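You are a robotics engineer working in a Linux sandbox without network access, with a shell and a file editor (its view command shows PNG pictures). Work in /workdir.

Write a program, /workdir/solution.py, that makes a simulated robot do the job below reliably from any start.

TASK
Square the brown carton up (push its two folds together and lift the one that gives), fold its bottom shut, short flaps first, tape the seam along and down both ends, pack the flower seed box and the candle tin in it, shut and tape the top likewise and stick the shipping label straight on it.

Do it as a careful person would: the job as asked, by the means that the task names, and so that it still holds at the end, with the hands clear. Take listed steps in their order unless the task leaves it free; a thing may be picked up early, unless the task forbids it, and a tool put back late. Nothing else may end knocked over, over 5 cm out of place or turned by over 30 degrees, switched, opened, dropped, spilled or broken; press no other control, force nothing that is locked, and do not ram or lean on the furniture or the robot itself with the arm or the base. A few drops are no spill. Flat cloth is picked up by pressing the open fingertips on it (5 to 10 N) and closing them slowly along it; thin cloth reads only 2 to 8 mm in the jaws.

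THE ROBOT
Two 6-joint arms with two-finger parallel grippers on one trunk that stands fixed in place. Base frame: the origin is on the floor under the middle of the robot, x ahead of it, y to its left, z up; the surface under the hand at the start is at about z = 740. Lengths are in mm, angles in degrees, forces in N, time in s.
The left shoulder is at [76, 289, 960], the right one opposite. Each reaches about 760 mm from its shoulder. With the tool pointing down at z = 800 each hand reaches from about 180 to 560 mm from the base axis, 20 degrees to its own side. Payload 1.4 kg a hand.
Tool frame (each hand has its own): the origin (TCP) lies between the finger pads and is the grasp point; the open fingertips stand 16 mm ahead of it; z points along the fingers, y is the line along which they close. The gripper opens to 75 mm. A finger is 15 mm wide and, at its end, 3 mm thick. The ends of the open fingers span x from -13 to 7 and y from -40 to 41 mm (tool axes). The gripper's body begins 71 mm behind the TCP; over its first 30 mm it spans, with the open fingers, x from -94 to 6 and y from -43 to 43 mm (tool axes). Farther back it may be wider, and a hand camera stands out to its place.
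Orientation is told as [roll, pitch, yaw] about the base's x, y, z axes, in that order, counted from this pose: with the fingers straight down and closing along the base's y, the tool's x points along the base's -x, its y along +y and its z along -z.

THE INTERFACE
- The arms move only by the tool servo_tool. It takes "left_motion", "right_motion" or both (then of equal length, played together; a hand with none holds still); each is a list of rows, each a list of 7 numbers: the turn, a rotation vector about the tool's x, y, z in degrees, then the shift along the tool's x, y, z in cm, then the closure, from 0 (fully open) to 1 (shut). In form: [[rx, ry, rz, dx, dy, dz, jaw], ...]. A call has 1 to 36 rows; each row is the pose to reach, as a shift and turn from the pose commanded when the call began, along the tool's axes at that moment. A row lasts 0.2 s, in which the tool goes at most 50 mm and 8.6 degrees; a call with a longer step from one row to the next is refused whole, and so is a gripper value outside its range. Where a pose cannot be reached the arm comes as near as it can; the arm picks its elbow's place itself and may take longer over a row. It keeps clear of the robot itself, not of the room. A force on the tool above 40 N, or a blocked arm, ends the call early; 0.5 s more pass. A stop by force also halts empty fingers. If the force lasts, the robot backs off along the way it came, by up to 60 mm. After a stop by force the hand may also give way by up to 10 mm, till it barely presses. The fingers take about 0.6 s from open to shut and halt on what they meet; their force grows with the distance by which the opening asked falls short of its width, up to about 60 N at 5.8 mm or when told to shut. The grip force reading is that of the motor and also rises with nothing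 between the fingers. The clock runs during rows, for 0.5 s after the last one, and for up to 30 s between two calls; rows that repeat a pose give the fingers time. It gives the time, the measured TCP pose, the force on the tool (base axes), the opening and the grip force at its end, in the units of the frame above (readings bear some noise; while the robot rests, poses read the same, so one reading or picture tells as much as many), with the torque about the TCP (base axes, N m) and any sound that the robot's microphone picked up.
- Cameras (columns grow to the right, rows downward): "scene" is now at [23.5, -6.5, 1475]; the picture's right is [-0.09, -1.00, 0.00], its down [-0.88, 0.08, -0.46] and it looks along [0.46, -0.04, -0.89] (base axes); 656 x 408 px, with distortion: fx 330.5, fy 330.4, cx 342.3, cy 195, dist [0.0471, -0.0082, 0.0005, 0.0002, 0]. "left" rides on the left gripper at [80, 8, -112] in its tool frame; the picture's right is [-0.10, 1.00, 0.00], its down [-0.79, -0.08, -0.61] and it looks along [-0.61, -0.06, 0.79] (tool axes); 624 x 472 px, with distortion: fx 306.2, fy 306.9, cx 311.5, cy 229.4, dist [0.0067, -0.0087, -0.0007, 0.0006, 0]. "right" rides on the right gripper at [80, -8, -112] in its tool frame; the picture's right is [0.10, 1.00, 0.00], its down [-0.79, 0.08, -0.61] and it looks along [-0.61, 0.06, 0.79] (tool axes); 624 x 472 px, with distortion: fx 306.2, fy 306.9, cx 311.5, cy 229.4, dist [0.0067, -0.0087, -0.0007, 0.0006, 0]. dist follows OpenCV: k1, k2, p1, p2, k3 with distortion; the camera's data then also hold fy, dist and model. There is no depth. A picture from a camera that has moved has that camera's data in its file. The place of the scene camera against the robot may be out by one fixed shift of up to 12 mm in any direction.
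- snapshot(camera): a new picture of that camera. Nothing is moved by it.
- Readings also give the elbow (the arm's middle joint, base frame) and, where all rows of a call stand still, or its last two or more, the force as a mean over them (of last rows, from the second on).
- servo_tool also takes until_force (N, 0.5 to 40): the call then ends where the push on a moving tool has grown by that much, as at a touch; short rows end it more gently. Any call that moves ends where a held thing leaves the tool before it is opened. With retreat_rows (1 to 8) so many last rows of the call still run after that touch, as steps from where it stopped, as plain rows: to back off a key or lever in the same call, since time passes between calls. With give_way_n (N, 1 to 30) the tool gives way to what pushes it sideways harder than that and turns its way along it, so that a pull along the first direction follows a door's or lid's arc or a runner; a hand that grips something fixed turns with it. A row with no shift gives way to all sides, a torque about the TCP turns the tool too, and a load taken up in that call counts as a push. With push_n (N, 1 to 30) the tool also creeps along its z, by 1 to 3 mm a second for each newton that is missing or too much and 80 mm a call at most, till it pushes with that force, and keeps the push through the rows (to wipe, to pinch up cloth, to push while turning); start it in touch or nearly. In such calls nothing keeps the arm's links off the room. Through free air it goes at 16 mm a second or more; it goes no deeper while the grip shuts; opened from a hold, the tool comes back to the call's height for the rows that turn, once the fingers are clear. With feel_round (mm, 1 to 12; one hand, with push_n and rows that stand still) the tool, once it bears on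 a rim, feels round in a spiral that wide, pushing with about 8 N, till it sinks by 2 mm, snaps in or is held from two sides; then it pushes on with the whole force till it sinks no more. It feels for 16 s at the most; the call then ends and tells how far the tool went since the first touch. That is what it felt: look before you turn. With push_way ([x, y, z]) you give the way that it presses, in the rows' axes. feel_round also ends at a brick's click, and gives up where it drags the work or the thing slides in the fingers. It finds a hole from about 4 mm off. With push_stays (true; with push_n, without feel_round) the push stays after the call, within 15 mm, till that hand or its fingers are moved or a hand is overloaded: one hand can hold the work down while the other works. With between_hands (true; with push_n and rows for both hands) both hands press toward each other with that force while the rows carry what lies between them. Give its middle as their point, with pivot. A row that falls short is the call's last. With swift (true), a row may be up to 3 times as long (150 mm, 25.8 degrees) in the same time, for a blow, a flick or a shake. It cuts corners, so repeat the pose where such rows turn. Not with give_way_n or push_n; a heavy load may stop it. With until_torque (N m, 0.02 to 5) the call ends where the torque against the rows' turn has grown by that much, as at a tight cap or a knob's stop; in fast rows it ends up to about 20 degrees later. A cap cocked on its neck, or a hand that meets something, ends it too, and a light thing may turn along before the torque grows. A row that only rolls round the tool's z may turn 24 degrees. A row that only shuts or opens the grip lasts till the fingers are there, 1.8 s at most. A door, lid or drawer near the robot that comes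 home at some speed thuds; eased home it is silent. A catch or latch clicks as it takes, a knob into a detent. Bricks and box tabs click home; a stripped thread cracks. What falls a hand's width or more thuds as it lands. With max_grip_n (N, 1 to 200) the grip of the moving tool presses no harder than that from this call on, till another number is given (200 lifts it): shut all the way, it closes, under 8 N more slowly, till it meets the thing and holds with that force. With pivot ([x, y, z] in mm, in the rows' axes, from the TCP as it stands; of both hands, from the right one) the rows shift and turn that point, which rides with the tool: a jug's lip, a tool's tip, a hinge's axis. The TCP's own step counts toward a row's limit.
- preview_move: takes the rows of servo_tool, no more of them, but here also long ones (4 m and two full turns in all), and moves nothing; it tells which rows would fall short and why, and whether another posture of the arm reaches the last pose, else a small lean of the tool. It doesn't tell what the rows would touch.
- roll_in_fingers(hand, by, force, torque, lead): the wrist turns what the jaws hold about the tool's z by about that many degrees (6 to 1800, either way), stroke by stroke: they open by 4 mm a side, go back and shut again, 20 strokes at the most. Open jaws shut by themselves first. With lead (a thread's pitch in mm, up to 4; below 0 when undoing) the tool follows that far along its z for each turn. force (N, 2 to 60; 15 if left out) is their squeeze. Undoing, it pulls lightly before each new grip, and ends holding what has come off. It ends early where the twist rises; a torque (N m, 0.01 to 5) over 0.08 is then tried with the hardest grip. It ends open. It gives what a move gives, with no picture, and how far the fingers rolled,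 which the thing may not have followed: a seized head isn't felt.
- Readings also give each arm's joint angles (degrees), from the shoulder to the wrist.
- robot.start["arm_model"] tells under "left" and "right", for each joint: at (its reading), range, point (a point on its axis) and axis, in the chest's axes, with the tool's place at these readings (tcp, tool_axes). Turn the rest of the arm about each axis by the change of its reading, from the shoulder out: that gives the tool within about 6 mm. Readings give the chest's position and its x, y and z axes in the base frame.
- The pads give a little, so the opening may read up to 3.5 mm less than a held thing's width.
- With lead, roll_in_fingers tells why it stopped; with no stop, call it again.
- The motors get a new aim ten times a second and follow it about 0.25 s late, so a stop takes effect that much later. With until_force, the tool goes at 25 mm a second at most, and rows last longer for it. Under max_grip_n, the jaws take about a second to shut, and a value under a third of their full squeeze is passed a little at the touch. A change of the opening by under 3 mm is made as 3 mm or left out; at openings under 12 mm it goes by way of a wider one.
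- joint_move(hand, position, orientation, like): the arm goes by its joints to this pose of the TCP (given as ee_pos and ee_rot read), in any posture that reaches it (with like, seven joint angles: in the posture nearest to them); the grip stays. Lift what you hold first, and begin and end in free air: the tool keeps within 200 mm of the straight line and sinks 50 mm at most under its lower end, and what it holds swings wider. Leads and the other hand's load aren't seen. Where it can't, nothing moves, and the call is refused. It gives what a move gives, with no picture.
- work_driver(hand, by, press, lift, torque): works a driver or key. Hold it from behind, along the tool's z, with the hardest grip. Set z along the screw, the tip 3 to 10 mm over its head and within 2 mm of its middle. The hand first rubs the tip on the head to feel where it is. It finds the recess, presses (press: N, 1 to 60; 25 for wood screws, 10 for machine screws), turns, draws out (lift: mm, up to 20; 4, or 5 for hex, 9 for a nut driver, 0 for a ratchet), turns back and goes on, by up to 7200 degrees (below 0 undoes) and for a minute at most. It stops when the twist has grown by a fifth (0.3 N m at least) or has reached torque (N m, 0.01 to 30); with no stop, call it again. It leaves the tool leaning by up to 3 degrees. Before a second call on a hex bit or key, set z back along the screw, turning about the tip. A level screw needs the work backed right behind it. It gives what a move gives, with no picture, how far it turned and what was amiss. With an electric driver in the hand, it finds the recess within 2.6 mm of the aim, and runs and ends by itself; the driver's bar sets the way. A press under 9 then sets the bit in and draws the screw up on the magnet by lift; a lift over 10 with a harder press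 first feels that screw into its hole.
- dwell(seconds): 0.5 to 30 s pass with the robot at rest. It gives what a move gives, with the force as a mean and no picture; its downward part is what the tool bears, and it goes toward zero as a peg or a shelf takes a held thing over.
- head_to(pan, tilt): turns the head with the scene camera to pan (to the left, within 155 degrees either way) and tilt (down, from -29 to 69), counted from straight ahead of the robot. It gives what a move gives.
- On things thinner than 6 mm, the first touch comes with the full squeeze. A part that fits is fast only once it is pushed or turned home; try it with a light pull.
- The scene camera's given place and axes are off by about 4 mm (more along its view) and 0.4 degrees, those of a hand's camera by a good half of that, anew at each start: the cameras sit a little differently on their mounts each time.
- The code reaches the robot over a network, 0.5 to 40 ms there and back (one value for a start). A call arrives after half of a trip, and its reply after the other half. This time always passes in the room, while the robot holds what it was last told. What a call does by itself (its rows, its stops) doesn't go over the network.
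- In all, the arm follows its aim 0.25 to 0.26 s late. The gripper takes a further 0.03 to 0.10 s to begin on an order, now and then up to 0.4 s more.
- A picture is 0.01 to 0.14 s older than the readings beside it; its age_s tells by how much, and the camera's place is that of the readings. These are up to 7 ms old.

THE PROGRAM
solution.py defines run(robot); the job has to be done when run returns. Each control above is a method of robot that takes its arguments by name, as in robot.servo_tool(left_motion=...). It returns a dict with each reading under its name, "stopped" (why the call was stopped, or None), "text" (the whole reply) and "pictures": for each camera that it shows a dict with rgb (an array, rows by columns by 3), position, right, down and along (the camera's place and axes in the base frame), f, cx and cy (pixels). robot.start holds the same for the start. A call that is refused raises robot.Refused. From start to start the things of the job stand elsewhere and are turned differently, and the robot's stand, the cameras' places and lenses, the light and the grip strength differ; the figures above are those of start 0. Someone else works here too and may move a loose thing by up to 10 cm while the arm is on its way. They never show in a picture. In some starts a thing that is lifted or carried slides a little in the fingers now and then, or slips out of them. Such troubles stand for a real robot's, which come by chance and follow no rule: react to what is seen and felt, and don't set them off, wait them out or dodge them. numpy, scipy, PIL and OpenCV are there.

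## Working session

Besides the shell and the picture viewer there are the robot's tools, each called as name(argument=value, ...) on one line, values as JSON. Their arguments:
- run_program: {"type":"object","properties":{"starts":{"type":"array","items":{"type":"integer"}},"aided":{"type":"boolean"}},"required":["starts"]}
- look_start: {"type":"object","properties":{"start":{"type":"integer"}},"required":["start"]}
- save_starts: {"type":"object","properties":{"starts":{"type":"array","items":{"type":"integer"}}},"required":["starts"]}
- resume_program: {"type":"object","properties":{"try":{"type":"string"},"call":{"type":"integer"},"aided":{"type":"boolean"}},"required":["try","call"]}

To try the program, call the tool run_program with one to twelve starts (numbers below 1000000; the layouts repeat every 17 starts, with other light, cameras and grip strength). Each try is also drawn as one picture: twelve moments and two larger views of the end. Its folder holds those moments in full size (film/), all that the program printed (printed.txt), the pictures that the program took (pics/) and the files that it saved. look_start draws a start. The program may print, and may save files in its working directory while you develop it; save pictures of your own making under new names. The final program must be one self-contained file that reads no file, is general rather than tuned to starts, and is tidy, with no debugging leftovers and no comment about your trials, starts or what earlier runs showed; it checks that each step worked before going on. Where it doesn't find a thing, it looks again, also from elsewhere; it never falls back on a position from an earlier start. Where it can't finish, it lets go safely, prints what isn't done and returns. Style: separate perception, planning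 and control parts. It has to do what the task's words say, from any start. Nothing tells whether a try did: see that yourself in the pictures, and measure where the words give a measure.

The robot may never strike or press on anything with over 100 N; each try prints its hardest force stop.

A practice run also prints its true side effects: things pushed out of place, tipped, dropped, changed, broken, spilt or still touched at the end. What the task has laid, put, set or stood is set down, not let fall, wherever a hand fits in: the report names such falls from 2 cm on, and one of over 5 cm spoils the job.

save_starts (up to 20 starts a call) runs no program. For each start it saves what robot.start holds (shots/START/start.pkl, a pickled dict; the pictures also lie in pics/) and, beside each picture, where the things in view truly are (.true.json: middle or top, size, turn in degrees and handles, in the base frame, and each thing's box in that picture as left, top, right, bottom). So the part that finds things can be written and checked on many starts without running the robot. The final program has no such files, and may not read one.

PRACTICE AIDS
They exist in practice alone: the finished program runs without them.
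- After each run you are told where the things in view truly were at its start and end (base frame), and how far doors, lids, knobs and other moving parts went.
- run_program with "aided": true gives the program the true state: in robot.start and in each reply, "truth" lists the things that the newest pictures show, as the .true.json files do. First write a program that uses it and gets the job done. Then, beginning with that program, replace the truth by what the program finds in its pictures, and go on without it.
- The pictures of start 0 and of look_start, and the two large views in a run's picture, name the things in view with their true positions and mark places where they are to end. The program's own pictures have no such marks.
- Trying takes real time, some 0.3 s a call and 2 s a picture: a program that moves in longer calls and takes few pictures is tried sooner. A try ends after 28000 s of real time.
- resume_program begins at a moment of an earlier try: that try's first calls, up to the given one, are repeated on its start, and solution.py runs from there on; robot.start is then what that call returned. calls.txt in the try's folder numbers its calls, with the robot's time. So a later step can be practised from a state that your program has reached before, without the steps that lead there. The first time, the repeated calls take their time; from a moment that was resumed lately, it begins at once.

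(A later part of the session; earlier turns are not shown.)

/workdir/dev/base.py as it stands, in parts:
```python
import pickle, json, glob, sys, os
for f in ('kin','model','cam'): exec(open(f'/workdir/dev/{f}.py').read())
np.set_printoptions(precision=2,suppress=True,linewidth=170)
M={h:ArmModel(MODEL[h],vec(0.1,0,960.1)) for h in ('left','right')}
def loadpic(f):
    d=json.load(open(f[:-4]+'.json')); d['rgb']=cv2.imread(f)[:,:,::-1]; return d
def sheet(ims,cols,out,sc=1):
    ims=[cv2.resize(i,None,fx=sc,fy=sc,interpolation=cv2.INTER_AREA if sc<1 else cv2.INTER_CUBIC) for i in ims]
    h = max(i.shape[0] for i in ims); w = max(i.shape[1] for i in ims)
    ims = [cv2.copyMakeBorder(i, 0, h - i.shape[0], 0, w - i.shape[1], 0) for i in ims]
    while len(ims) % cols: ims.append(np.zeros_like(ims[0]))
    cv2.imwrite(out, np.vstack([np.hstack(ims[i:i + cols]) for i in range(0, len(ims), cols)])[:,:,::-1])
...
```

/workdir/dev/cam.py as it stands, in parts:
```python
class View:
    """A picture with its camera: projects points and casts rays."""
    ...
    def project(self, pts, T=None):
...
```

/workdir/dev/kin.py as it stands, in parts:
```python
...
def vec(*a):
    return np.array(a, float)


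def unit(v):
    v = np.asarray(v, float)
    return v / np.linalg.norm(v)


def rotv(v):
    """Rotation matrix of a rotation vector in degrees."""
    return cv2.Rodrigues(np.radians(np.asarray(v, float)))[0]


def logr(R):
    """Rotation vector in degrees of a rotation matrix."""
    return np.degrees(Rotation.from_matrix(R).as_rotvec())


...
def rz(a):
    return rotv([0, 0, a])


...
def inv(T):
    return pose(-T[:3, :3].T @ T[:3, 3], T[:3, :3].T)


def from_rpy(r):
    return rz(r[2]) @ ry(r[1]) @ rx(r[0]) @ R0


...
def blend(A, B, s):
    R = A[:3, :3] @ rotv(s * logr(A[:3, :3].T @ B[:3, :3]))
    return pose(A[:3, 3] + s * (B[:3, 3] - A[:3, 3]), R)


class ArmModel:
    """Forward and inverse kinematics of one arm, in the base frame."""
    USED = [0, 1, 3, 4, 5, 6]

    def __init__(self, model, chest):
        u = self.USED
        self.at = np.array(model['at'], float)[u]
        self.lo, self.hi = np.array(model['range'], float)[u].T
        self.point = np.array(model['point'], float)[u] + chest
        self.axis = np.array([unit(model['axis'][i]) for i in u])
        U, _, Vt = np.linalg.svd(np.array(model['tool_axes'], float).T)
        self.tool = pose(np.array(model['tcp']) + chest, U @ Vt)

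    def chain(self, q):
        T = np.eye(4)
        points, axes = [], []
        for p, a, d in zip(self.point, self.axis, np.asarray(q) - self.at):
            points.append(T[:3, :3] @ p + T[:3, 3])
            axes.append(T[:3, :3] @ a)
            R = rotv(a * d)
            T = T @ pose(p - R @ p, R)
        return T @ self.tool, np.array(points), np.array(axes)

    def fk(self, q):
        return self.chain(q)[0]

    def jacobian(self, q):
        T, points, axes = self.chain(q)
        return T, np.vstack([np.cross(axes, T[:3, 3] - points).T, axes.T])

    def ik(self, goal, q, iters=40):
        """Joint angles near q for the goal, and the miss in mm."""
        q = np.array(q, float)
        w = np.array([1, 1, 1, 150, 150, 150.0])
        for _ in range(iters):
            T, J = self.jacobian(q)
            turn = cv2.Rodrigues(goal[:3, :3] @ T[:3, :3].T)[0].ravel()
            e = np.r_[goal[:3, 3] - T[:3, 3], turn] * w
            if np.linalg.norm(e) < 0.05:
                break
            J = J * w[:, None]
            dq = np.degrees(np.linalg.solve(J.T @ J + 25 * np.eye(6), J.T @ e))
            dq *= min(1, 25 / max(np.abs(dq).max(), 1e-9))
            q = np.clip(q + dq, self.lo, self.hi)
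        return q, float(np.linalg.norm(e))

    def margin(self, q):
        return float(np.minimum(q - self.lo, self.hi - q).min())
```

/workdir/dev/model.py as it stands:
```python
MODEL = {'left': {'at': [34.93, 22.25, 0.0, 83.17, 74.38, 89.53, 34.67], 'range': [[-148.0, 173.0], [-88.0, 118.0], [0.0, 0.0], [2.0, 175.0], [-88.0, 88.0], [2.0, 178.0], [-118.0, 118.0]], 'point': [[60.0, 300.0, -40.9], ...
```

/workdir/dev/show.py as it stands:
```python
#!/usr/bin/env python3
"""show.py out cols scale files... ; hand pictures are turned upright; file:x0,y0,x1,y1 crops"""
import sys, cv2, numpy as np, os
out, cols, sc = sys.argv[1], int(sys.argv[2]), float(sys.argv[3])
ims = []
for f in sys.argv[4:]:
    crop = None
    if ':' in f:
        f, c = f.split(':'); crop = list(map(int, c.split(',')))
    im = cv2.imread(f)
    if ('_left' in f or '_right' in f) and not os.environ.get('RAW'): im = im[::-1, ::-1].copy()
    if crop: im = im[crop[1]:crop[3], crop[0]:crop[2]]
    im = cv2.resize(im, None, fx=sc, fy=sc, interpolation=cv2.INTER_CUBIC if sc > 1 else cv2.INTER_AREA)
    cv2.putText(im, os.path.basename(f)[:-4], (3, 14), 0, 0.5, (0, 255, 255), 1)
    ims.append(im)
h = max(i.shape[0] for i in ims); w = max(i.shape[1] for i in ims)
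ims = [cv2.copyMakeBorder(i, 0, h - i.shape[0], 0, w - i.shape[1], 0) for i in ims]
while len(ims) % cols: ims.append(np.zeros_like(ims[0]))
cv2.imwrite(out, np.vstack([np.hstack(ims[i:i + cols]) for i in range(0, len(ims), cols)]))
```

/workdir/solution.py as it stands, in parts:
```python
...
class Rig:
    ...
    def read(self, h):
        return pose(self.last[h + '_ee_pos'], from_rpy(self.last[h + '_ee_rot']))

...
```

View /workdir/tmp/a.png

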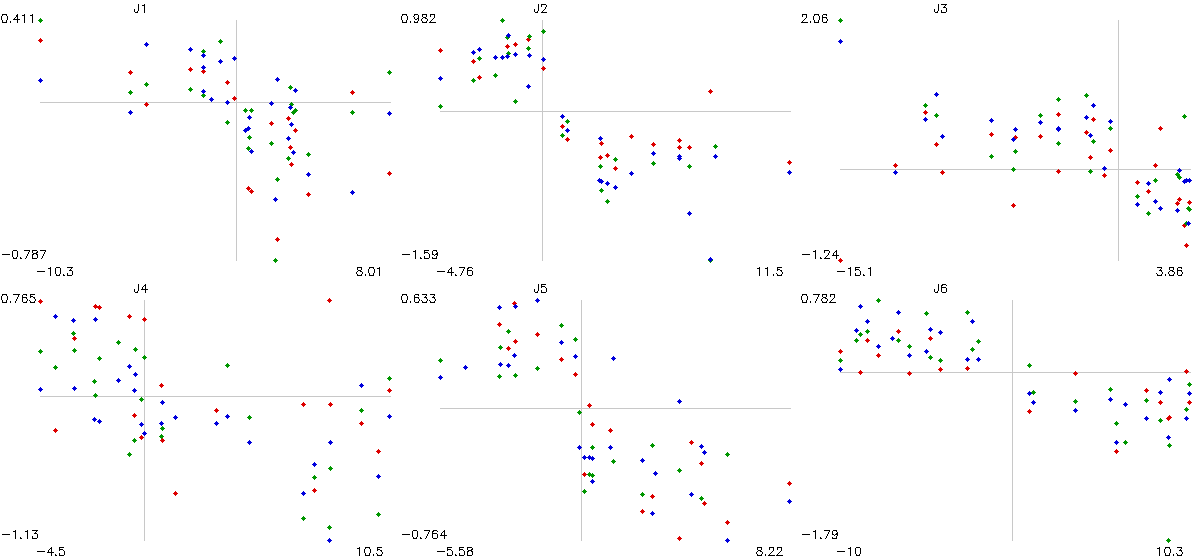

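```bash
cd /workdir; cp dev/kin.py dev/kin_old.py; sed -i "s/('kin','model','cam')/('kin_old','model','cam')/" dev/base.py; cp dev/base.py dev/base_old.py
python3 - <<'E'
s=open('/workdir/dev/kin.py').read()
s=s[:s.index('class ArmModel')]
s+='''class ArmModel:
    """Forward and closed-form inverse kinematics of one arm, in the base frame."""
    USED = [0, 1, 3, 4, 5, 6]
    HOME = vec(0, 0, 90, 0, 90, 0)

    def __init__(self, model, chest):
        at = np.array(model['at'], float)[self.USED]
        self.lo, self.hi = np.array(model['range'], float)[self.USED].T
        T = np.eye(4)
        points, axes = [], []
        for i, d in zip(self.USED, self.HOME - at):
            p, a = np.array(model['point'][i]) + chest, unit(model['axis'][i])
            points.append(T[:3, :3] @ p + T[:3, 3])
            axes.append(np.round(T[:3, :3] @ a))
            T = T @ pose(p - rotv(a * d) @ p, rotv(a * d))
        tcp = T[:3, :3] @ (np.array(model['tcp']) + chest) + T[:3, 3]
        self.sign = vec(axes[0][2], 1, 1, 1, axes[4][2], axes[5][0])
        self.foot = vec(points[0][0], points[0][1], points[1][2])
        self.shoulder = points[1][0] - points[0][0]
        self.upper = points[2][2] - points[1][2]
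        fore = points[3] - points[2]
        self.fore, self.crank = math.hypot(fore[0], fore[2]), math.atan2(fore[2], fore[0])
        self.link = points[4][0] - points[3][0]
        self.tip = vec(points[5][2] - tcp[2], 0, tcp[0] - points[4][0])

    def chain(self, q):
        """Tool poses and the shoulder, elbow, wrist and hand joints for joint angles (..., 6)."""
        a1, a2, a3, a4, a5, a6 = np.moveaxis(np.radians(np.asarray(q, float) - self.HOME) * self.sign, -1, 0)
        zero = np.zeros_like(a1)
        out = np.stack([np.cos(a1), np.sin(a1), zero], -1)
        side = np.stack([-np.sin(a1), np.cos(a1), zero], -1)

        def dip(a):
            return out * np.cos(a)[..., None] - vec(0, 0, 1) * np.sin(a)[..., None]

        shoulder = self.foot + self.shoulder * out
        elbow = shoulder + self.upper * dip(a2 - np.pi / 2)
        wrist = elbow + self.fore * dip(a2 + a3 - self.crank)
        ahead, under = dip(a2 + a3 + a4), dip(a2 + a3 + a4 + np.pi / 2)
        hand = wrist + self.link * ahead
        z = ahead * np.cos(a5)[..., None] + side * np.sin(a5)[..., None]
        x = under * np.cos(a6)[..., None] + np.cross(z, under) * np.sin(a6)[..., None]
        T = np.zeros(np.shape(a1) + (4, 4))
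        T[..., :3, :] = np.stack([x, np.cross(z, x), z, hand + self.tip[0] * x + self.tip[2] * z], -1)
        T[..., 3, 3] = 1
        return T, np.stack([shoulder, elbow, wrist, hand], -2)

    def fk(self, q):
        return self.chain(q)[0]

    def ik(self, T):
        """Joint angles for tool poses (..., 4, 4); an arm too short shows as an elbow angle below range."""
        T = np.asarray(T, float)
        x, z = T[..., :3, 0], T[..., :3, 2]
        hand = T[..., :3, 3] - self.tip[0] * x - self.tip[2] * z - self.foot
        a1 = np.arctan2(hand[..., 1], hand[..., 0])
        c, s = np.cos(a1), np.sin(a1)
        a5 = np.arcsin(np.clip(z[..., 1] * c - z[..., 0] * s, -1, 1))
        pitch = np.arctan2(-z[..., 2], z[..., 0] * c + z[..., 1] * s)
        r = np.hypot(hand[..., 0], hand[..., 1]) - self.shoulder - self.link * np.cos(pitch)
        h = hand[..., 2] + self.link * np.sin(pitch)
        cos = (r * r + h * h - self.upper ** 2 - self.fore ** 2) / (2 * self.upper * self.fore)
        bend = np.arccos(np.clip(cos, -1, 1)) - np.maximum(cos - 1, 0)
        a2 = np.arctan2(r, h) - np.arctan2(self.fore * np.sin(bend), self.upper + self.fore * np.cos(bend))
        a3 = bend - np.pi / 2 + self.crank
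        under = np.stack([-np.sin(pitch) * c, -np.sin(pitch) * s, -np.cos(pitch)], -1)
        a6 = np.arctan2((x * np.cross(z, under)).sum(-1), (x * under).sum(-1))
        return np.degrees(np.stack([a1, a2, a3, pitch - a2 - a3, a5, a6], -1)) * self.sign + self.HOME

    def margin(self, q):
        return np.minimum(q - self.lo, self.hi - q).min(-1)
'''
open('/workdir/dev/kin.py','w').write(s)
E
sed -i "s/('kin_old','model','cam')/('kin','model','cam')/" dev/base.py
python3 - <<'E'
exec(open('/workdir/dev/base.py').read())
for s in (0,3,14):
    e=pickle.load(open(f'/workdir/shots/{s}/start.pkl','rb'))
    for h in M:
        m=ArmModel(e['arm_model'][h],np.array(e['chest position'])); print(m.foot,m.shoulder,m.upper,m.fore,m.link,m.tip)
log,r=pickle.load(open(f'/workdir/runs/005_start0/log.pkl','rb'))
for l in log[::4]:
    h=l['h'];q=np.array(l['last'][h+'_joint angles'])[M[h].USED]
    T=pose(l['last'][h+'_ee_pos'],from_rpy(l['last'][h+'_ee_rot']))
    print(M[h].ik(T)-q, M[h].fk(q)[:3,3]-T[:3,3], np.abs(M[h].ik(M[h].fk(q))-q).max())
E
cat > dev/ctl.py <<'E'
HANDS = ('left', 'right')
OPENING = 75.0


def line(A, B, step=40.0, turn=7.0):
    """Poses from A (left out) to B, one for each row."""
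    n = max(1, math.ceil(np.linalg.norm(B[:3, 3] - A[:3, 3]) / step),
            math.ceil(np.linalg.norm(logr(A[:3, :3].T @ B[:3, :3])) / turn))
    return [blend(A, B, (i + 1) / n) for i in range(n)]


class Arm:
    """State of one arm: what was commanded, what is read, and the calibration between them."""
    FRICTION = vec(0.2, 0.6, 0.6, 0.35, 0.35, 0.4)

    def __init__(self, name, start):
        self.name = name
        self.model = ArmModel(start['arm_model'][name], np.array(start['chest position']))
        self.offset = np.zeros(6)
        self.trim = np.zeros(6)
        self.lead = np.zeros(6)
        self.update(start)
        self.command = self.reading
        self.goal = self.pose
        self.gap = self.width

    def update(self, reply):
        def get(key):
            return np.array(reply[f'{self.name}_{key}'], float)
        self.reading = pose(get('ee_pos'), from_rpy(get('ee_rot')))
        self.force, self.torque = get('force'), get('wrist_torque')
        self.width, self.grip = float(get('grip_width')), float(get('grip_force'))

    @property
    def q(self):
        return self.model.ik(self.reading) + self.offset

    @property
    def pose(self):
        return self.model.fk(self.q)

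    def room(self, poses):
        """Degrees left to the nearest joint limit at these true poses."""
        return self.model.margin(self.model.ik(np.array(poses)) - self.offset)

    def commands(self, path):
        """What to command so that the tool truly follows the path against its friction."""
        before = self.model.ik(self.goal)
        out = []
        for q in self.model.ik(np.array(path)):
            self.lead = np.clip(self.lead + 3 * (q - before), -self.FRICTION, self.FRICTION)
            before = q
            out.append(q - self.offset + self.lead + self.trim)
        self.goal = path[-1]
        return list(self.model.fk(np.clip(out, self.model.lo + 1, self.model.hi - 1)))


class Rig:
    """Moves both arms along paths of true poses."""

    def __init__(self, robot):
        self.robot = robot
        self.arm = {h: Arm(h, robot.start) for h in HANDS}
        self.left, self.right = self.arm['left'], self.arm['right']
        self.reply = robot.start

    def take(self, reply):
        self.reply = reply
        for arm in self.arm.values():
            arm.update(reply)

    def send(self, commands, gaps, **options):
        """Plays commanded poses; returns why it stopped, or None."""
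        n = len(next(iter(commands.values())))
        before = {h: self.arm[h].command for h in commands}
        rows = []
        for i in range(n):
            parts = max(len(line(before[h], c[i], 49, 8.4)) for h, c in commands.items())
            for k in range(parts):
                rows.append({h: (blend(before[h], c[i], (k + 1) / parts), gaps[h][i]) for h, c in commands.items()})
            before = {h: c[i] for h, c in commands.items()}
        for i in range(0, len(rows), 36):
            motions = {}
            for h in commands:
                arm = self.arm[h]
                back = inv(arm.command)
                motions[h + '_motion'] = []
                for row in rows[i:i + 36]:
                    arm.command, arm.gap = row[h]
                    D = back @ arm.command
                    closure = min(1.0, max(0.0, 1 - arm.gap / OPENING))
                    motions[h + '_motion'].append([float(x) for x in (*logr(D[:3, :3]), *D[:3, 3] / 10, closure)])
            self.take(self.robot.servo_tool(**motions, **options))
            if self.reply['stopped']:
                print('STOP', self.reply['stopped'])
                for h in commands:
                    arm = self.arm[h]
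                    arm.command, arm.goal, arm.lead = arm.reading, arm.pose, np.zeros(6)
                return self.reply['stopped']
        return None

    def play(self, paths, gaps=None, **options):
        """Follows one true pose a row with each hand."""
        n = max(len(p) for p in paths.values())
        commands, opening = {}, {}
        for h, path in paths.items():
            arm = self.arm[h]
            path = list(path) + [path[-1]] * (n - len(path))
            if arm.room(path).min() < 1:
                print('UNREACHABLE', h, arm.model.ik(path[int(arm.room(path).argmin())]) - arm.offset)
            commands[h] = arm.commands(path)
            opening[h] = np.broadcast_to((gaps or {}).get(h, arm.gap), n)
        return self.send(commands, opening, **options)

    def move(self, step=40.0, turn=7.0, gaps=None, options=None, **goals):
        """Straight lines through the given poses."""
        paths = {}
        for h, stops in goals.items():
            before, paths[h] = self.arm[h].goal, []
            for T in stops if isinstance(stops, list) else [stops]:
                paths[h] += line(before, T, step, turn)
                before = T
        return self.play(paths, gaps, **(options or {}))

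    def settle(self, *hands, within=1.5, tries=3):
        """In free air, trims the commands till the hands are at their goals."""
        for _ in range(tries):
            commands = {}
            for h in hands:
                arm = self.arm[h]
                if np.linalg.norm(arm.pose[:3, 3] - arm.goal[:3, 3]) < within:
                    continue
                error = arm.model.ik(arm.goal) - arm.q
                error[np.abs(error) < 0.1] = 0
                lead = np.where(error != 0, np.sign(error) * arm.FRICTION, arm.lead)
                q = arm.model.ik(arm.command) + error + 0.6 * (lead - arm.lead)
                arm.lead = lead
                commands[h] = [arm.model.fk(np.clip(q, arm.model.lo + 1, arm.model.hi - 1))]
            if not commands:
                break
            self.send(commands, {h: [self.arm[h].gap] for h in commands})

    def jaws(self, options=None, rows=4, **gaps):
        return self.send({h: [self.arm[h].command] * rows for h in gaps},
                         {h: [g] * rows for h, g in gaps.items()}, **(options or {}))
E
cat > dev/dbg.py <<'E'
import pickle, os
np.set_printoptions(precision=1, suppress=True, linewidth=200)
OFF0 = dict(left=vec(-0.45, 0.3, 0.7, -0.95, -2.0, -2.05), right=vec(-2.1, 0.15, 0.3, 1.0, -2.0, 4.25))


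def P(x, y, z, r=0, p=0, w=0):
    return pose([x, y, z], from_rpy([r, p, w]))


def rep(g, *hands, tag=''):
    for h in hands or HANDS:
        a = g.arm[h]
        T = a.pose
        print(f"{tag} t={g.reply['time_s']:.0f}", h[0], T[:3, 3], 'err', T[:3, 3] - a.goal[:3, 3], logr(T[:3, :3] @ a.goal[:3, :3].T), 'F', a.force, 'w', a.width)


def brief(truth):
    out = []
    for t in truth or []:
        n = t['name']
        if 'now' in t:
            w = n.split()[2:]
            out.append(''.join(x[0] for x in w[:2]).upper().replace('W', 'w') + f"={t['now']:.0f}")
        elif n in ('brown carton', 'green tape gun') or 'tape' in n and 'spare' not in n:
            out.append(f"{n.split()[-1]} {[int(x) for x in t['centre']]} yaw {t.get('yaw')} tilt {t.get('tilt')};")
    return ' '.join(sorted(out))


def snap(g, cam='scene', tag=''):
    r = g.robot.snapshot(camera=cam)
    if 'truth' in r and cam == 'scene':
        print('  [' + tag + ']', brief(r['truth']))
    return r


def devrig(robot):
    start = robot.start
    if 'arm_model' not in start:
        start['arm_model'] = MODEL
    g = Rig(robot)
    for h in HANDS:
        g.arm[h].model = ArmModel(MODEL[h], vec(0.1, 0, 960.1))
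        g.arm[h].offset = OFF0[h]
        g.arm[h].goal = g.arm[h].pose
    return g
E
cat > dev/b.sh <<'E'
#!/bin/bash
cd /workdir/dev; cat kin.py model.py cam.py ctl.py dbg.py "$@" > ../solution.py; python3 -m py_compile ../solution.py
E
chmod +x dev/b.sh
cat > dev/exp3.py <<'E'
def run(robot):
    g = devrig(robot)
    g.move(left=P(350, 250, 850), right=P(330, -350, 900), gaps=dict(left=0, right=0)); rep(g)
    g.settle('left', 'right'); rep(g)
    # stiffness on the table
    g.move(left=P(350, 250, 775), step=15); rep(g,'left')
    for z in (765, 760, 755, 750, 745, 735, 725, 750, 775):
        g.move(left=P(350, 250, z), step=5); rep(g,'left')
    g.move(left=P(350, 250, 720), step=4, options=dict(until_force=4)); rep(g,'left'); print(g.reply['text'][:300])
    g.move(left=pose(g.left.goal[:3,3]+[0,0,40], g.left.goal[:3,:3]), step=10); rep(g,'left')
    g.move(left=P(350, 250, 700), step=4, options=dict(until_force=12)); rep(g,'left')
    g.move(left=pose(g.left.goal[:3,3]+[0,0,40], g.left.goal[:3,:3]), step=10); rep(g,'left')
    # look at the right hand with the left camera
    g.move(left=[P(350, 200, 900), P(380, 0, 950, 0, -50, -80)], right=P(420, -170, 930, 0, 0, 0), gaps=dict(left=75)); rep(g)
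    snap(g, 'left')
    g.move(right=P(420, -170, 930, 0, 0, 90)); snap(g, 'left'); rep(g, 'right')
    g.jaws(right=75); snap(g, 'left')
    g.move(right=P(420, -170, 930, 0, 0, 0)); snap(g, 'left'); rep(g, 'right')
E
dev/b.sh exp3.py
```

```text
[ 60.1 300.  960.1] 20.030190986204836 263.96652602284655 252.24896175118784 73.93821036573138 [ 43.96   0.   166.35]
[  60.1 -300.   960.1] 19.994499236704833 264.0195342372007 252.1956779660618 73.9800935551059 [ 44.02   0.   166.32]
[ 60.  300.  960.1] 19.99198134681913 264.01253215209715 252.29464768702795 73.97982723963867 [ 43.98   0.   166.3 ]
[  60.  -300.   960.1] 19.96835898224461 264.0403946020905 252.30475577540494 74.02754475812162 [ 44.02   0.   166.34]
[ 60.1 300.  960. ] 19.99036760953603 263.97218998624885 252.30237629478538 74.01905616989421 [ 44.03   0.   166.28]
[  60.1 -300.   960. ] 20.01217258068072 263.97632194296443 252.20763267096643 74.0345540599696 [ 44.06   0.   166.32]
[-0.01  0.03  0.03  0.03  0.03 -0.04] [0.24 0.28 0.3 ] 2.842170943040401e-14
[ 0.03  0.01  0.03 -0.04  0.01  0.04] [ 0.1  -0.14  0.17] 2.842170943040401e-14
[ 0.09  0.04 -0.06  0.01 -0.04 -0.04] [ 0.01 -0.58 -0.06] 7.993605777301127e-15
[ 0.03 -0.    0.07 -0.12  0.02  0.07] [-0.1  -0.2   0.38] 5.684341886080802e-14
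[ 0.05 -0.08  0.14 -0.16  0.03  0.1 ] [0.2  0.29 0.02] 1.4210854715202004e-14
[ 0.02  0.04  0.08 -0.05 -0.07  0.03] [0.42 0.03 0.62] 7.105427357601002e-15
[0.01 0.01 0.04 0.02 0.03 0.07] [ 0.22 -0.15  0.27] 5.684341886080802e-14
```

run_program(starts=[0], aided=true)

```text
start 0: the program ran to its end; ended at 35 s after 26 calls; force stops 0; side effects: none; picture: runs/006_start0/film.png
truly, at the start (base frame, mm): brown carton middle [381.0, -168.0, 742.0], turned -89.0 degrees; flower seed box middle [248.0, -14.0, 760.0], turned 103.0 degrees; brown carton inside top [337.0, -169.0, 818.0], turned -89.0 degrees; candle tin middle [320.0, 88.0, 761.0], turned -126.0 degrees; shipping label middle [522.0, 143.0, 815.0], turned -114.0 degrees; brown carton left bottom flap middle [296.0, -135.0, 748.0], turned to 0.0 degrees (shut 90.0, open 0.0); brown carton front bottom flap middle [292.0, -170.0, 742.0], turned to 0.0 degrees (shut 90.0, open 0.0); brown carton left wall middle [381.0, -133.0, 748.0], turned to 2.0 degrees (shut 90.0, open 0.0); label feeder middle [546.0, 132.0, 777.0], turned -114.0 degrees; brown carton back bottom flap middle [295.0, -320.0, 751.0], turned to 0.0 degrees (shut 90.0, open 0.0); brown carton left top flap middle [466.0, -132.0, 748.0], turned to 0.0 degrees (shut 90.0, open 0.0); brown carton back wall middle [384.0, -318.0, 751.0], turned to 178.0 degrees (shut 90.0, open 0.0); brown carton front top flap middle [470.0, -167.0, 742.0], turned to 0.0 degrees (shut 90.0, open 0.0); brown carton back top flap middle [473.0, -317.0, 751.0], turned to 0.0 degrees (shut 90.0, open 0.0); spare tape roll middle [335.0, 405.0, 764.0], turned -90.0 degrees; spare printer roll middle [555.0, 375.0, 780.0], turned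 -90.0 degrees
truly, at the end (base frame, mm): flower seed box middle [248.0, -14.0, 760.0], turned 103.0 degrees; brown carton inside top [337.0, -169.0, 818.0], turned -89.0 degrees; candle tin middle [320.0, 88.0, 761.0], turned -126.0 degrees; shipping label middle [522.0, 143.0, 815.0], turned -114.0 degrees; brown carton left wall middle [381.0, -133.0, 748.0], turned to 2.0 degrees (shut 90.0, open 0.0); brown carton left top flap middle [466.0, -132.0, 748.0], turned to 0.0 degrees (shut 90.0, open 0.0); brown carton front top flap middle [470.0, -167.0, 742.0], turned to 0.0 degrees (shut 90.0, open 0.0); brown carton left bottom flap middle [296.0, -135.0, 748.0], turned to 0.0 degrees (shut 90.0, open 0.0); brown carton front bottom flap middle [292.0, -170.0, 742.0], turned to 0.0 degrees (shut 90.0, open 0.0); brown carton back wall middle [384.0, -318.0, 751.0], turned to 178.0 degrees (shut 90.0, open 0.0); brown carton back top flap middle [473.0, -317.0, 751.0], turned to 0.0 degrees (shut 90.0, open 0.0); brown carton back bottom flap middle [295.0, -320.0, 751.0], turned to 0.0 degrees (shut 90.0, open 0.0); label feeder middle [546.0, 132.0, 777.0], turned -114.0 degrees; leaflet middle [757.0, -117.0, 873.0], turned -94.0 degrees; green tape gun middle [359.0, -524.0, 769.0], turned 16.0 degrees; spare printer roll middle [555.0, 375.0, 780.0], turned -90.0 degrees
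truly, parts that move: brown carton left bottom flap turns from 90 (shut) to 0 (open) degrees: 0 at the start, 0 to 0 on the way, 0 at the end; brown carton front bottom flap turns from 90 (shut) to 0 (open) degrees: 0 at the start, 0 to 0 on the way, 0 at the end; brown carton left wall turns from 90 (shut) to 0 (open) degrees: 2 at the start, 2 to 2 on the way, 2 at the end; brown carton back bottom flap turns from 90 (shut) to 0 (open) degrees: 0 at the start, 0 to 0 on the way, 0 at the end; brown carton left top flap turns from 90 (shut) to 0 (open) degrees: 0 at the start, 0 to 0 on the way, 0 at the end; brown carton back wall turns from 90 (shut) to 0 (open) degrees: 178 at the start, 178 to 178 on the way, 178 at the end; brown carton front top flap turns from 90 (shut) to 0 (open) degrees: 0 at the start, 0 to 0 on the way, 0 at the end; brown carton back top flap turns from 90 (shut) to 0 (open) degrees: 0 at the start, 0 to 0 on the way, 0 at the end
 -348.8  895.8] err [-2.4  1.2 -4.2] [ 0.1  0.3 -0. ] F [-0.7  0.   1.6] w 0.0
 t=4 l [348.2 250.4 849.5] err [-1.8  0.4 -0.5] [ 0.   0.  -0.2] F [ 1.5 -0.2 -0.4] w 0.0
 t=4 r [ 329.6 -350.1  899.7] err [-0.4 -0.1 -0.3] [-0.1  0.4  0.2] F [-0.6 -0.8 -0.1] w 0.0
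 t=6 l [348.8 249.5 774.1] err [-1.2 -0.5 -0.9] [-0.2  0.3 -0.4] F [-0.5 -0.4 -0.7] w 0.0
 t=6 l [348.8 250.4 764.6] err [-1.2  0.4 -0.4] [-0.2  0.5 -0.5] F [-0.9 -0.5  0.5] w 0.0
 t=7 l [347.8 249.7 760.2] err [-2.2 -0.3  0.2] [-0.2  0.3 -0.6] F [ 0.4 -0.6  1.1] w 0.0
 t=8 l [346.9 249.  755.1] err [-3.1 -1.   0.1] [-0.2  0.4 -0.7] F [0.3 0.3 0.4] w 0.0
 t=9 l [347.5 249.5 751.5] err [-2.5 -0.5  1.5] [-0.2  0.3 -0.7] F [-0.5  1.   6.1] w 0.0
 t=9 l [347.4 249.5 751.3] err [-2.6 -0.5  6.3] [-0.2  0.3 -0.7] F [-0.2  1.1  6.9] w 0.0
 t=10 l [347.3 249.3 750.8] err [-2.7 -0.7 15.8] [-0.2  0.3 -0.7] F [-1.2  1.  15.2] w 0.0
 t=11 l [347.7 250.2 750.4] err [-2.3  0.2 25.4] [-0.1  1.  -0.5] F [-2.4  0.5 22.3] w 0.0
 t=13 l [348.1 249.7 752.1] err [-1.9 -0.3  2.1] [-0.2  0.8 -0.7] F [ 0.2 -0.8  0. ] w 0.0
 t=14 l [350.2 249.1 775. ] err [ 0.2 -0.9 -0. ] [-0.3  0.2 -0.7] F [-0.2 -0.6  0.1] w 0.0
STOP stopped in row 8 (left hand): the force on the tool changed by as much as was asked; the commanded pose now lies on the row's line, as far along as the tool got
 t=17 l [344.7 249.6 752.2] err [0. 0. 0.] [0. 0. 0.] F [-0.2  1.6  0.7] w 0.0
time_s: 16.8
left_ee_pos: [347.5, 251.2, 755.7]
left_ee_rot: [1.8, 0.3, 0.8]
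left_force: [-0.2, 1.6, 0.7]
left_wrist_torque: [0.01, 0.02, -0.04]
left_grip_width: 0.0
left_grip_force: 44.4
left_joint angles: [9.1, 33.5, 0.0, 117.2, 29.9, 91.8, 10.0]
left_elbow: [224.0, 273.9, 1180.0]
right_ee_pos: [3
 t=18 l [345.6 249.7 791.9] err [ 0.9  0.  -0.3] [0.1 0.4 0.1] F [-0.1 -0.3 -0.5] w 0.0
STOP stopped in row 15 (left hand): the force on the tool changed by as much as was asked; the commanded pose now lies on the row's line, as far along as the tool got
 t=22 l [342.8 250.8 752.3] err [0. 0. 0.] [0. 0. 0.] F [ 0.9 -0.2  0.1] w 0.0
 t=23 l [342.4 250.4 791.2] err [-0.4 -0.4 -1.1] [-0.   0.1  0.1] F [ 0.2 -0.9 -0.4] w 0.0
 t=27 l [380.7  -0.6 945.2] err [ 0.7 -0.6 -4.8] [0.3 0.  0.4] F [-1.2  0.6 -0.7] w 74.9
 t=27 r [ 417.8 -163.8  931.8] err [-2.2  6.2  1.8] [ 0.3 -0.2 -0.2] F [-1.6 -1.  -1.1] w 0.0
 t=30 r [ 418.6 -167.5  926.5] err [-1.4  2.5 -3.5] [-0.1  0.3  0.1] F [1.1 2.  0.6] w 0.0
 t=35 r [ 417.6 -168.1  924.4] err [-2.4  1.9 -5.6] [-0.3  0.6 -0.1] F [0.3 0.3 0.1] w 75.0
```

```bash
cd /workdir
p=runs/006_start0/pics; f=($(ls $p/*.png | tail -n +4)); dev/show.py tmp/a.png 2 1 ${f[@]}
```

```text
(no output)
```

View /workdir/tmp/a.png

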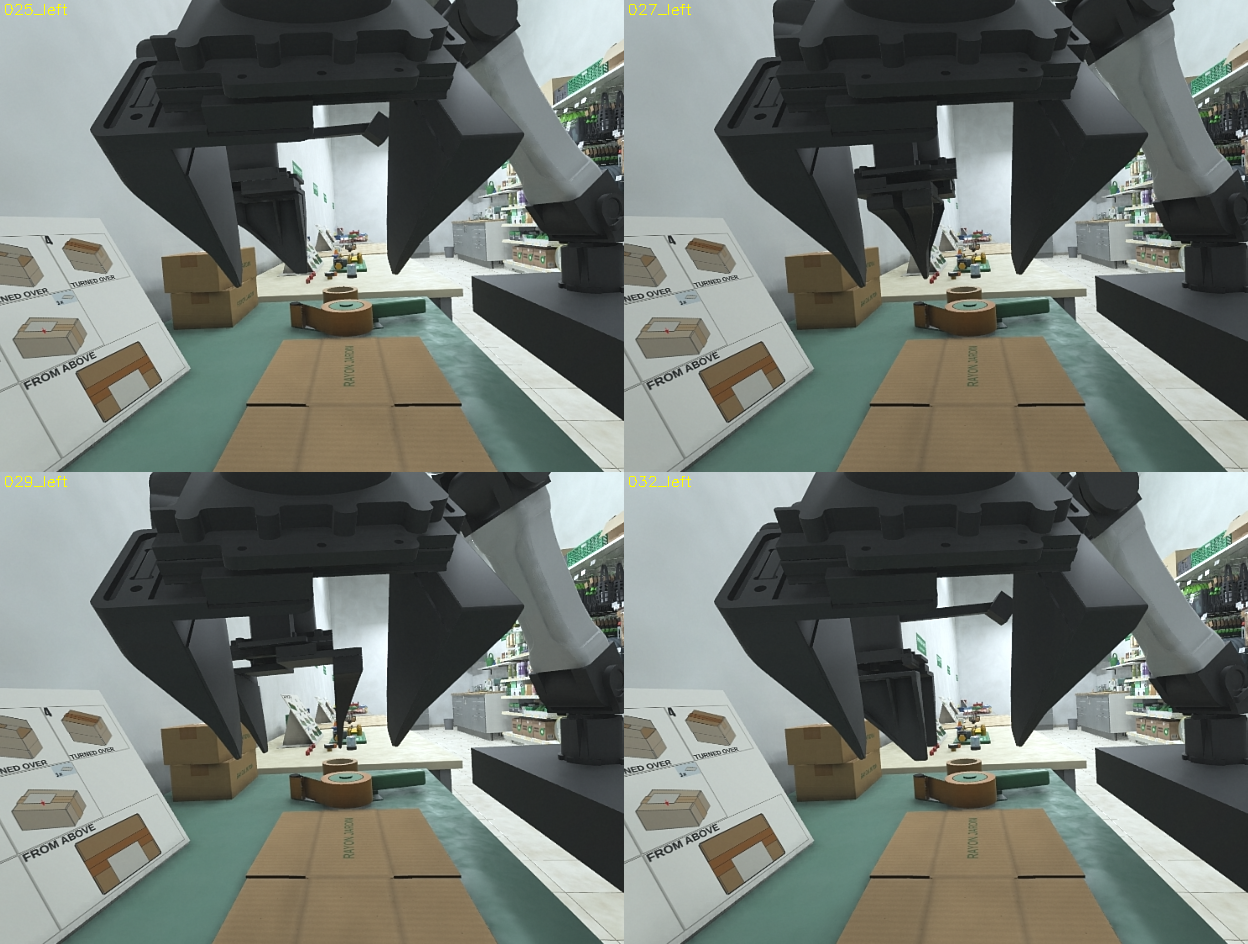

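```bash
cd /workdir; cat > tmp/an6.py <<'E'
exec(open('/workdir/dev/base.py').read())
offL=vec(-0.45,0.3,0.7,-0.95,-2.0,-2.05)
def P(x, y, z, r=0, p=0, w=0): return pose([x, y, z], from_rpy([r, p, w]))
MOUNT=pose([80,8,-112],np.column_stack([unit([-0.10,1,0]),unit([-0.79,-0.08,-0.61]),unit([-0.61,-0.06,0.79])]))
st=pickle.load(open('shots/0/start.pkl','rb'))
MOUNT=inv(pose(st['left_ee_pos'],from_rpy(st['left_ee_rot'])))@View(st['pictures']['left']).T
ims=[]
for f,T,ax in (('025',P(417.8,-163.8,931.8),0),('027',P(418.6,-167.5,926.5,0,0,90),1),('029',P(418.6,-167.5,926.5,0,0,90),1)):
    v=View(loadpic(f'runs/006_start0/pics/{f}_left.png'))
    Tl=M['left'].fk(M['left'].ik(v.T@inv(MOUNT))+offL)
    v.T=Tl@MOUNT@pose([2,-1,-9],np.eye(3))
    a,z=np.meshgrid(np.arange(-120,120,.5),np.arange(-180,40,.5))
    L=np.stack([a,0*a,z],-1) if ax==0 else np.stack([0*a-20,a,z],-1)
    p=v.project(L@T[:3,:3].T+T[:3,3]).astype(np.float32)
    im=cv2.remap((255*(v.rgb/255.)**.6).astype(np.uint8),p[...,0],p[...,1],cv2.INTER_CUBIC)
    for k in range(-120,121,20): cv2.line(im,((k+120)*2,0),((k+120)*2,440),(255,255,0) if k==0 else (120,120,255)); cv2.putText(im,str(k),((k+120)*2,435),0,.35,(255,0,0))
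    for k in range(-180,41,20): cv2.line(im,(0,(k+180)*2),(480,(k+180)*2),(255,255,0) if k==0 else (120,120,255)); cv2.putText(im,str(k),(0,(k+180)*2),0,.35,(255,0,0))
    ims.append(im)
sheet(ims,3,'tmp/a.png')
E
python3 tmp/an6.py
```

```text
(no output)
```

View /workdir/tmp/a.png

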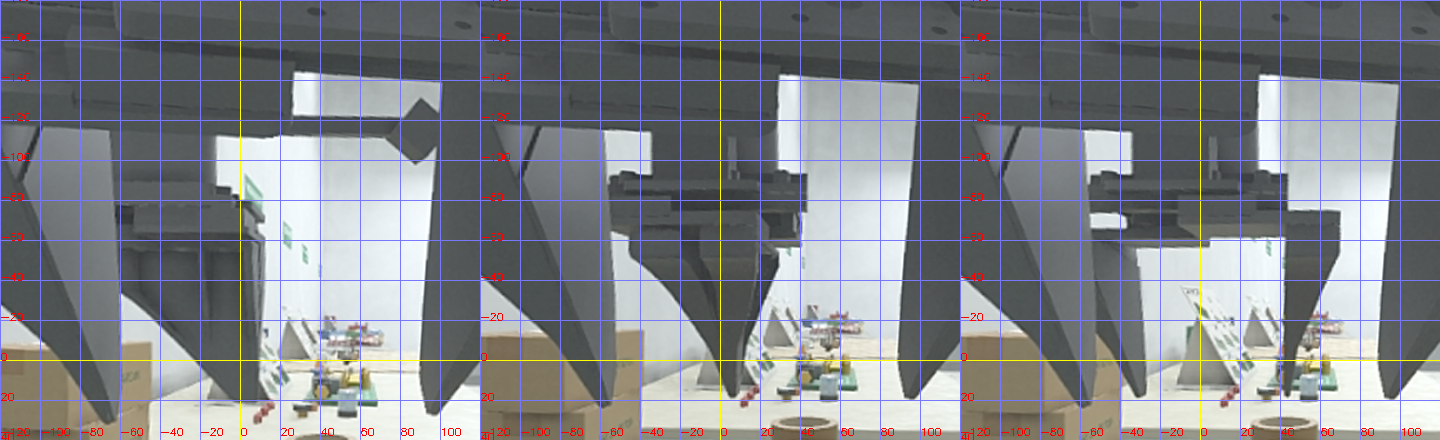

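```bash
cd /workdir
cat > dev/exp4.py <<'E'
def run(robot):
    g = devrig(robot)
    log = []
    g.move(left=P(230, 400, 990, 0, -5, 20), right=P(200, -520, 990, 0, -5, -50))
    robot.head_to(pan=-14, tilt=54)
    r = robot.snapshot(camera='scene')
    th = {t['name']: t for t in robot.start['truth'] + r['truth']}
    ci = th['brown carton inside']
    C = pose(ci['top'], rz(ci['yaw']))
    c = (C @ [75, 44, -72, 1])[:3]
    rng = np.random.default_rng(1)
    for h in ('right', 'left'):
        park = g.arm[h].goal
        n = 0
        while n < 7:
            R = from_rpy([rng.uniform(-35, 35), rng.uniform(-30, 15), rng.uniform(-80, 80)])
            look = R @ unit([-0.3, 0, 0.95])
            cam = c + rng.uniform(-30, 30, 3) * [1, 1, 0] + [0, 60 if h == 'left' else 0, 0] - look * rng.uniform(260, 400)
            T = pose(cam - R @ vec(80, 0, -112), R)
            if T[2, 3] < 880 or T[0, 3] > 540 or g.arm[h].room(line(g.arm[h].goal, T)).min() < 5: continue
            if n == 6 and g.arm[h].room(line(T, park)).min() < 3: continue
            g.move(**{h: T})
            s = robot.snapshot(camera=h)
            th.update({t['name']: t for t in s['truth']})
            log.append(dict(h=h, last=g.reply, pic=s['pictures'][h]))
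            n += 1
        g.move(**{h: park})
    pickle.dump((log, r, th), open('log.pkl', 'wb'))
E
dev/b.sh exp4.py
```

```text
(no output)
```

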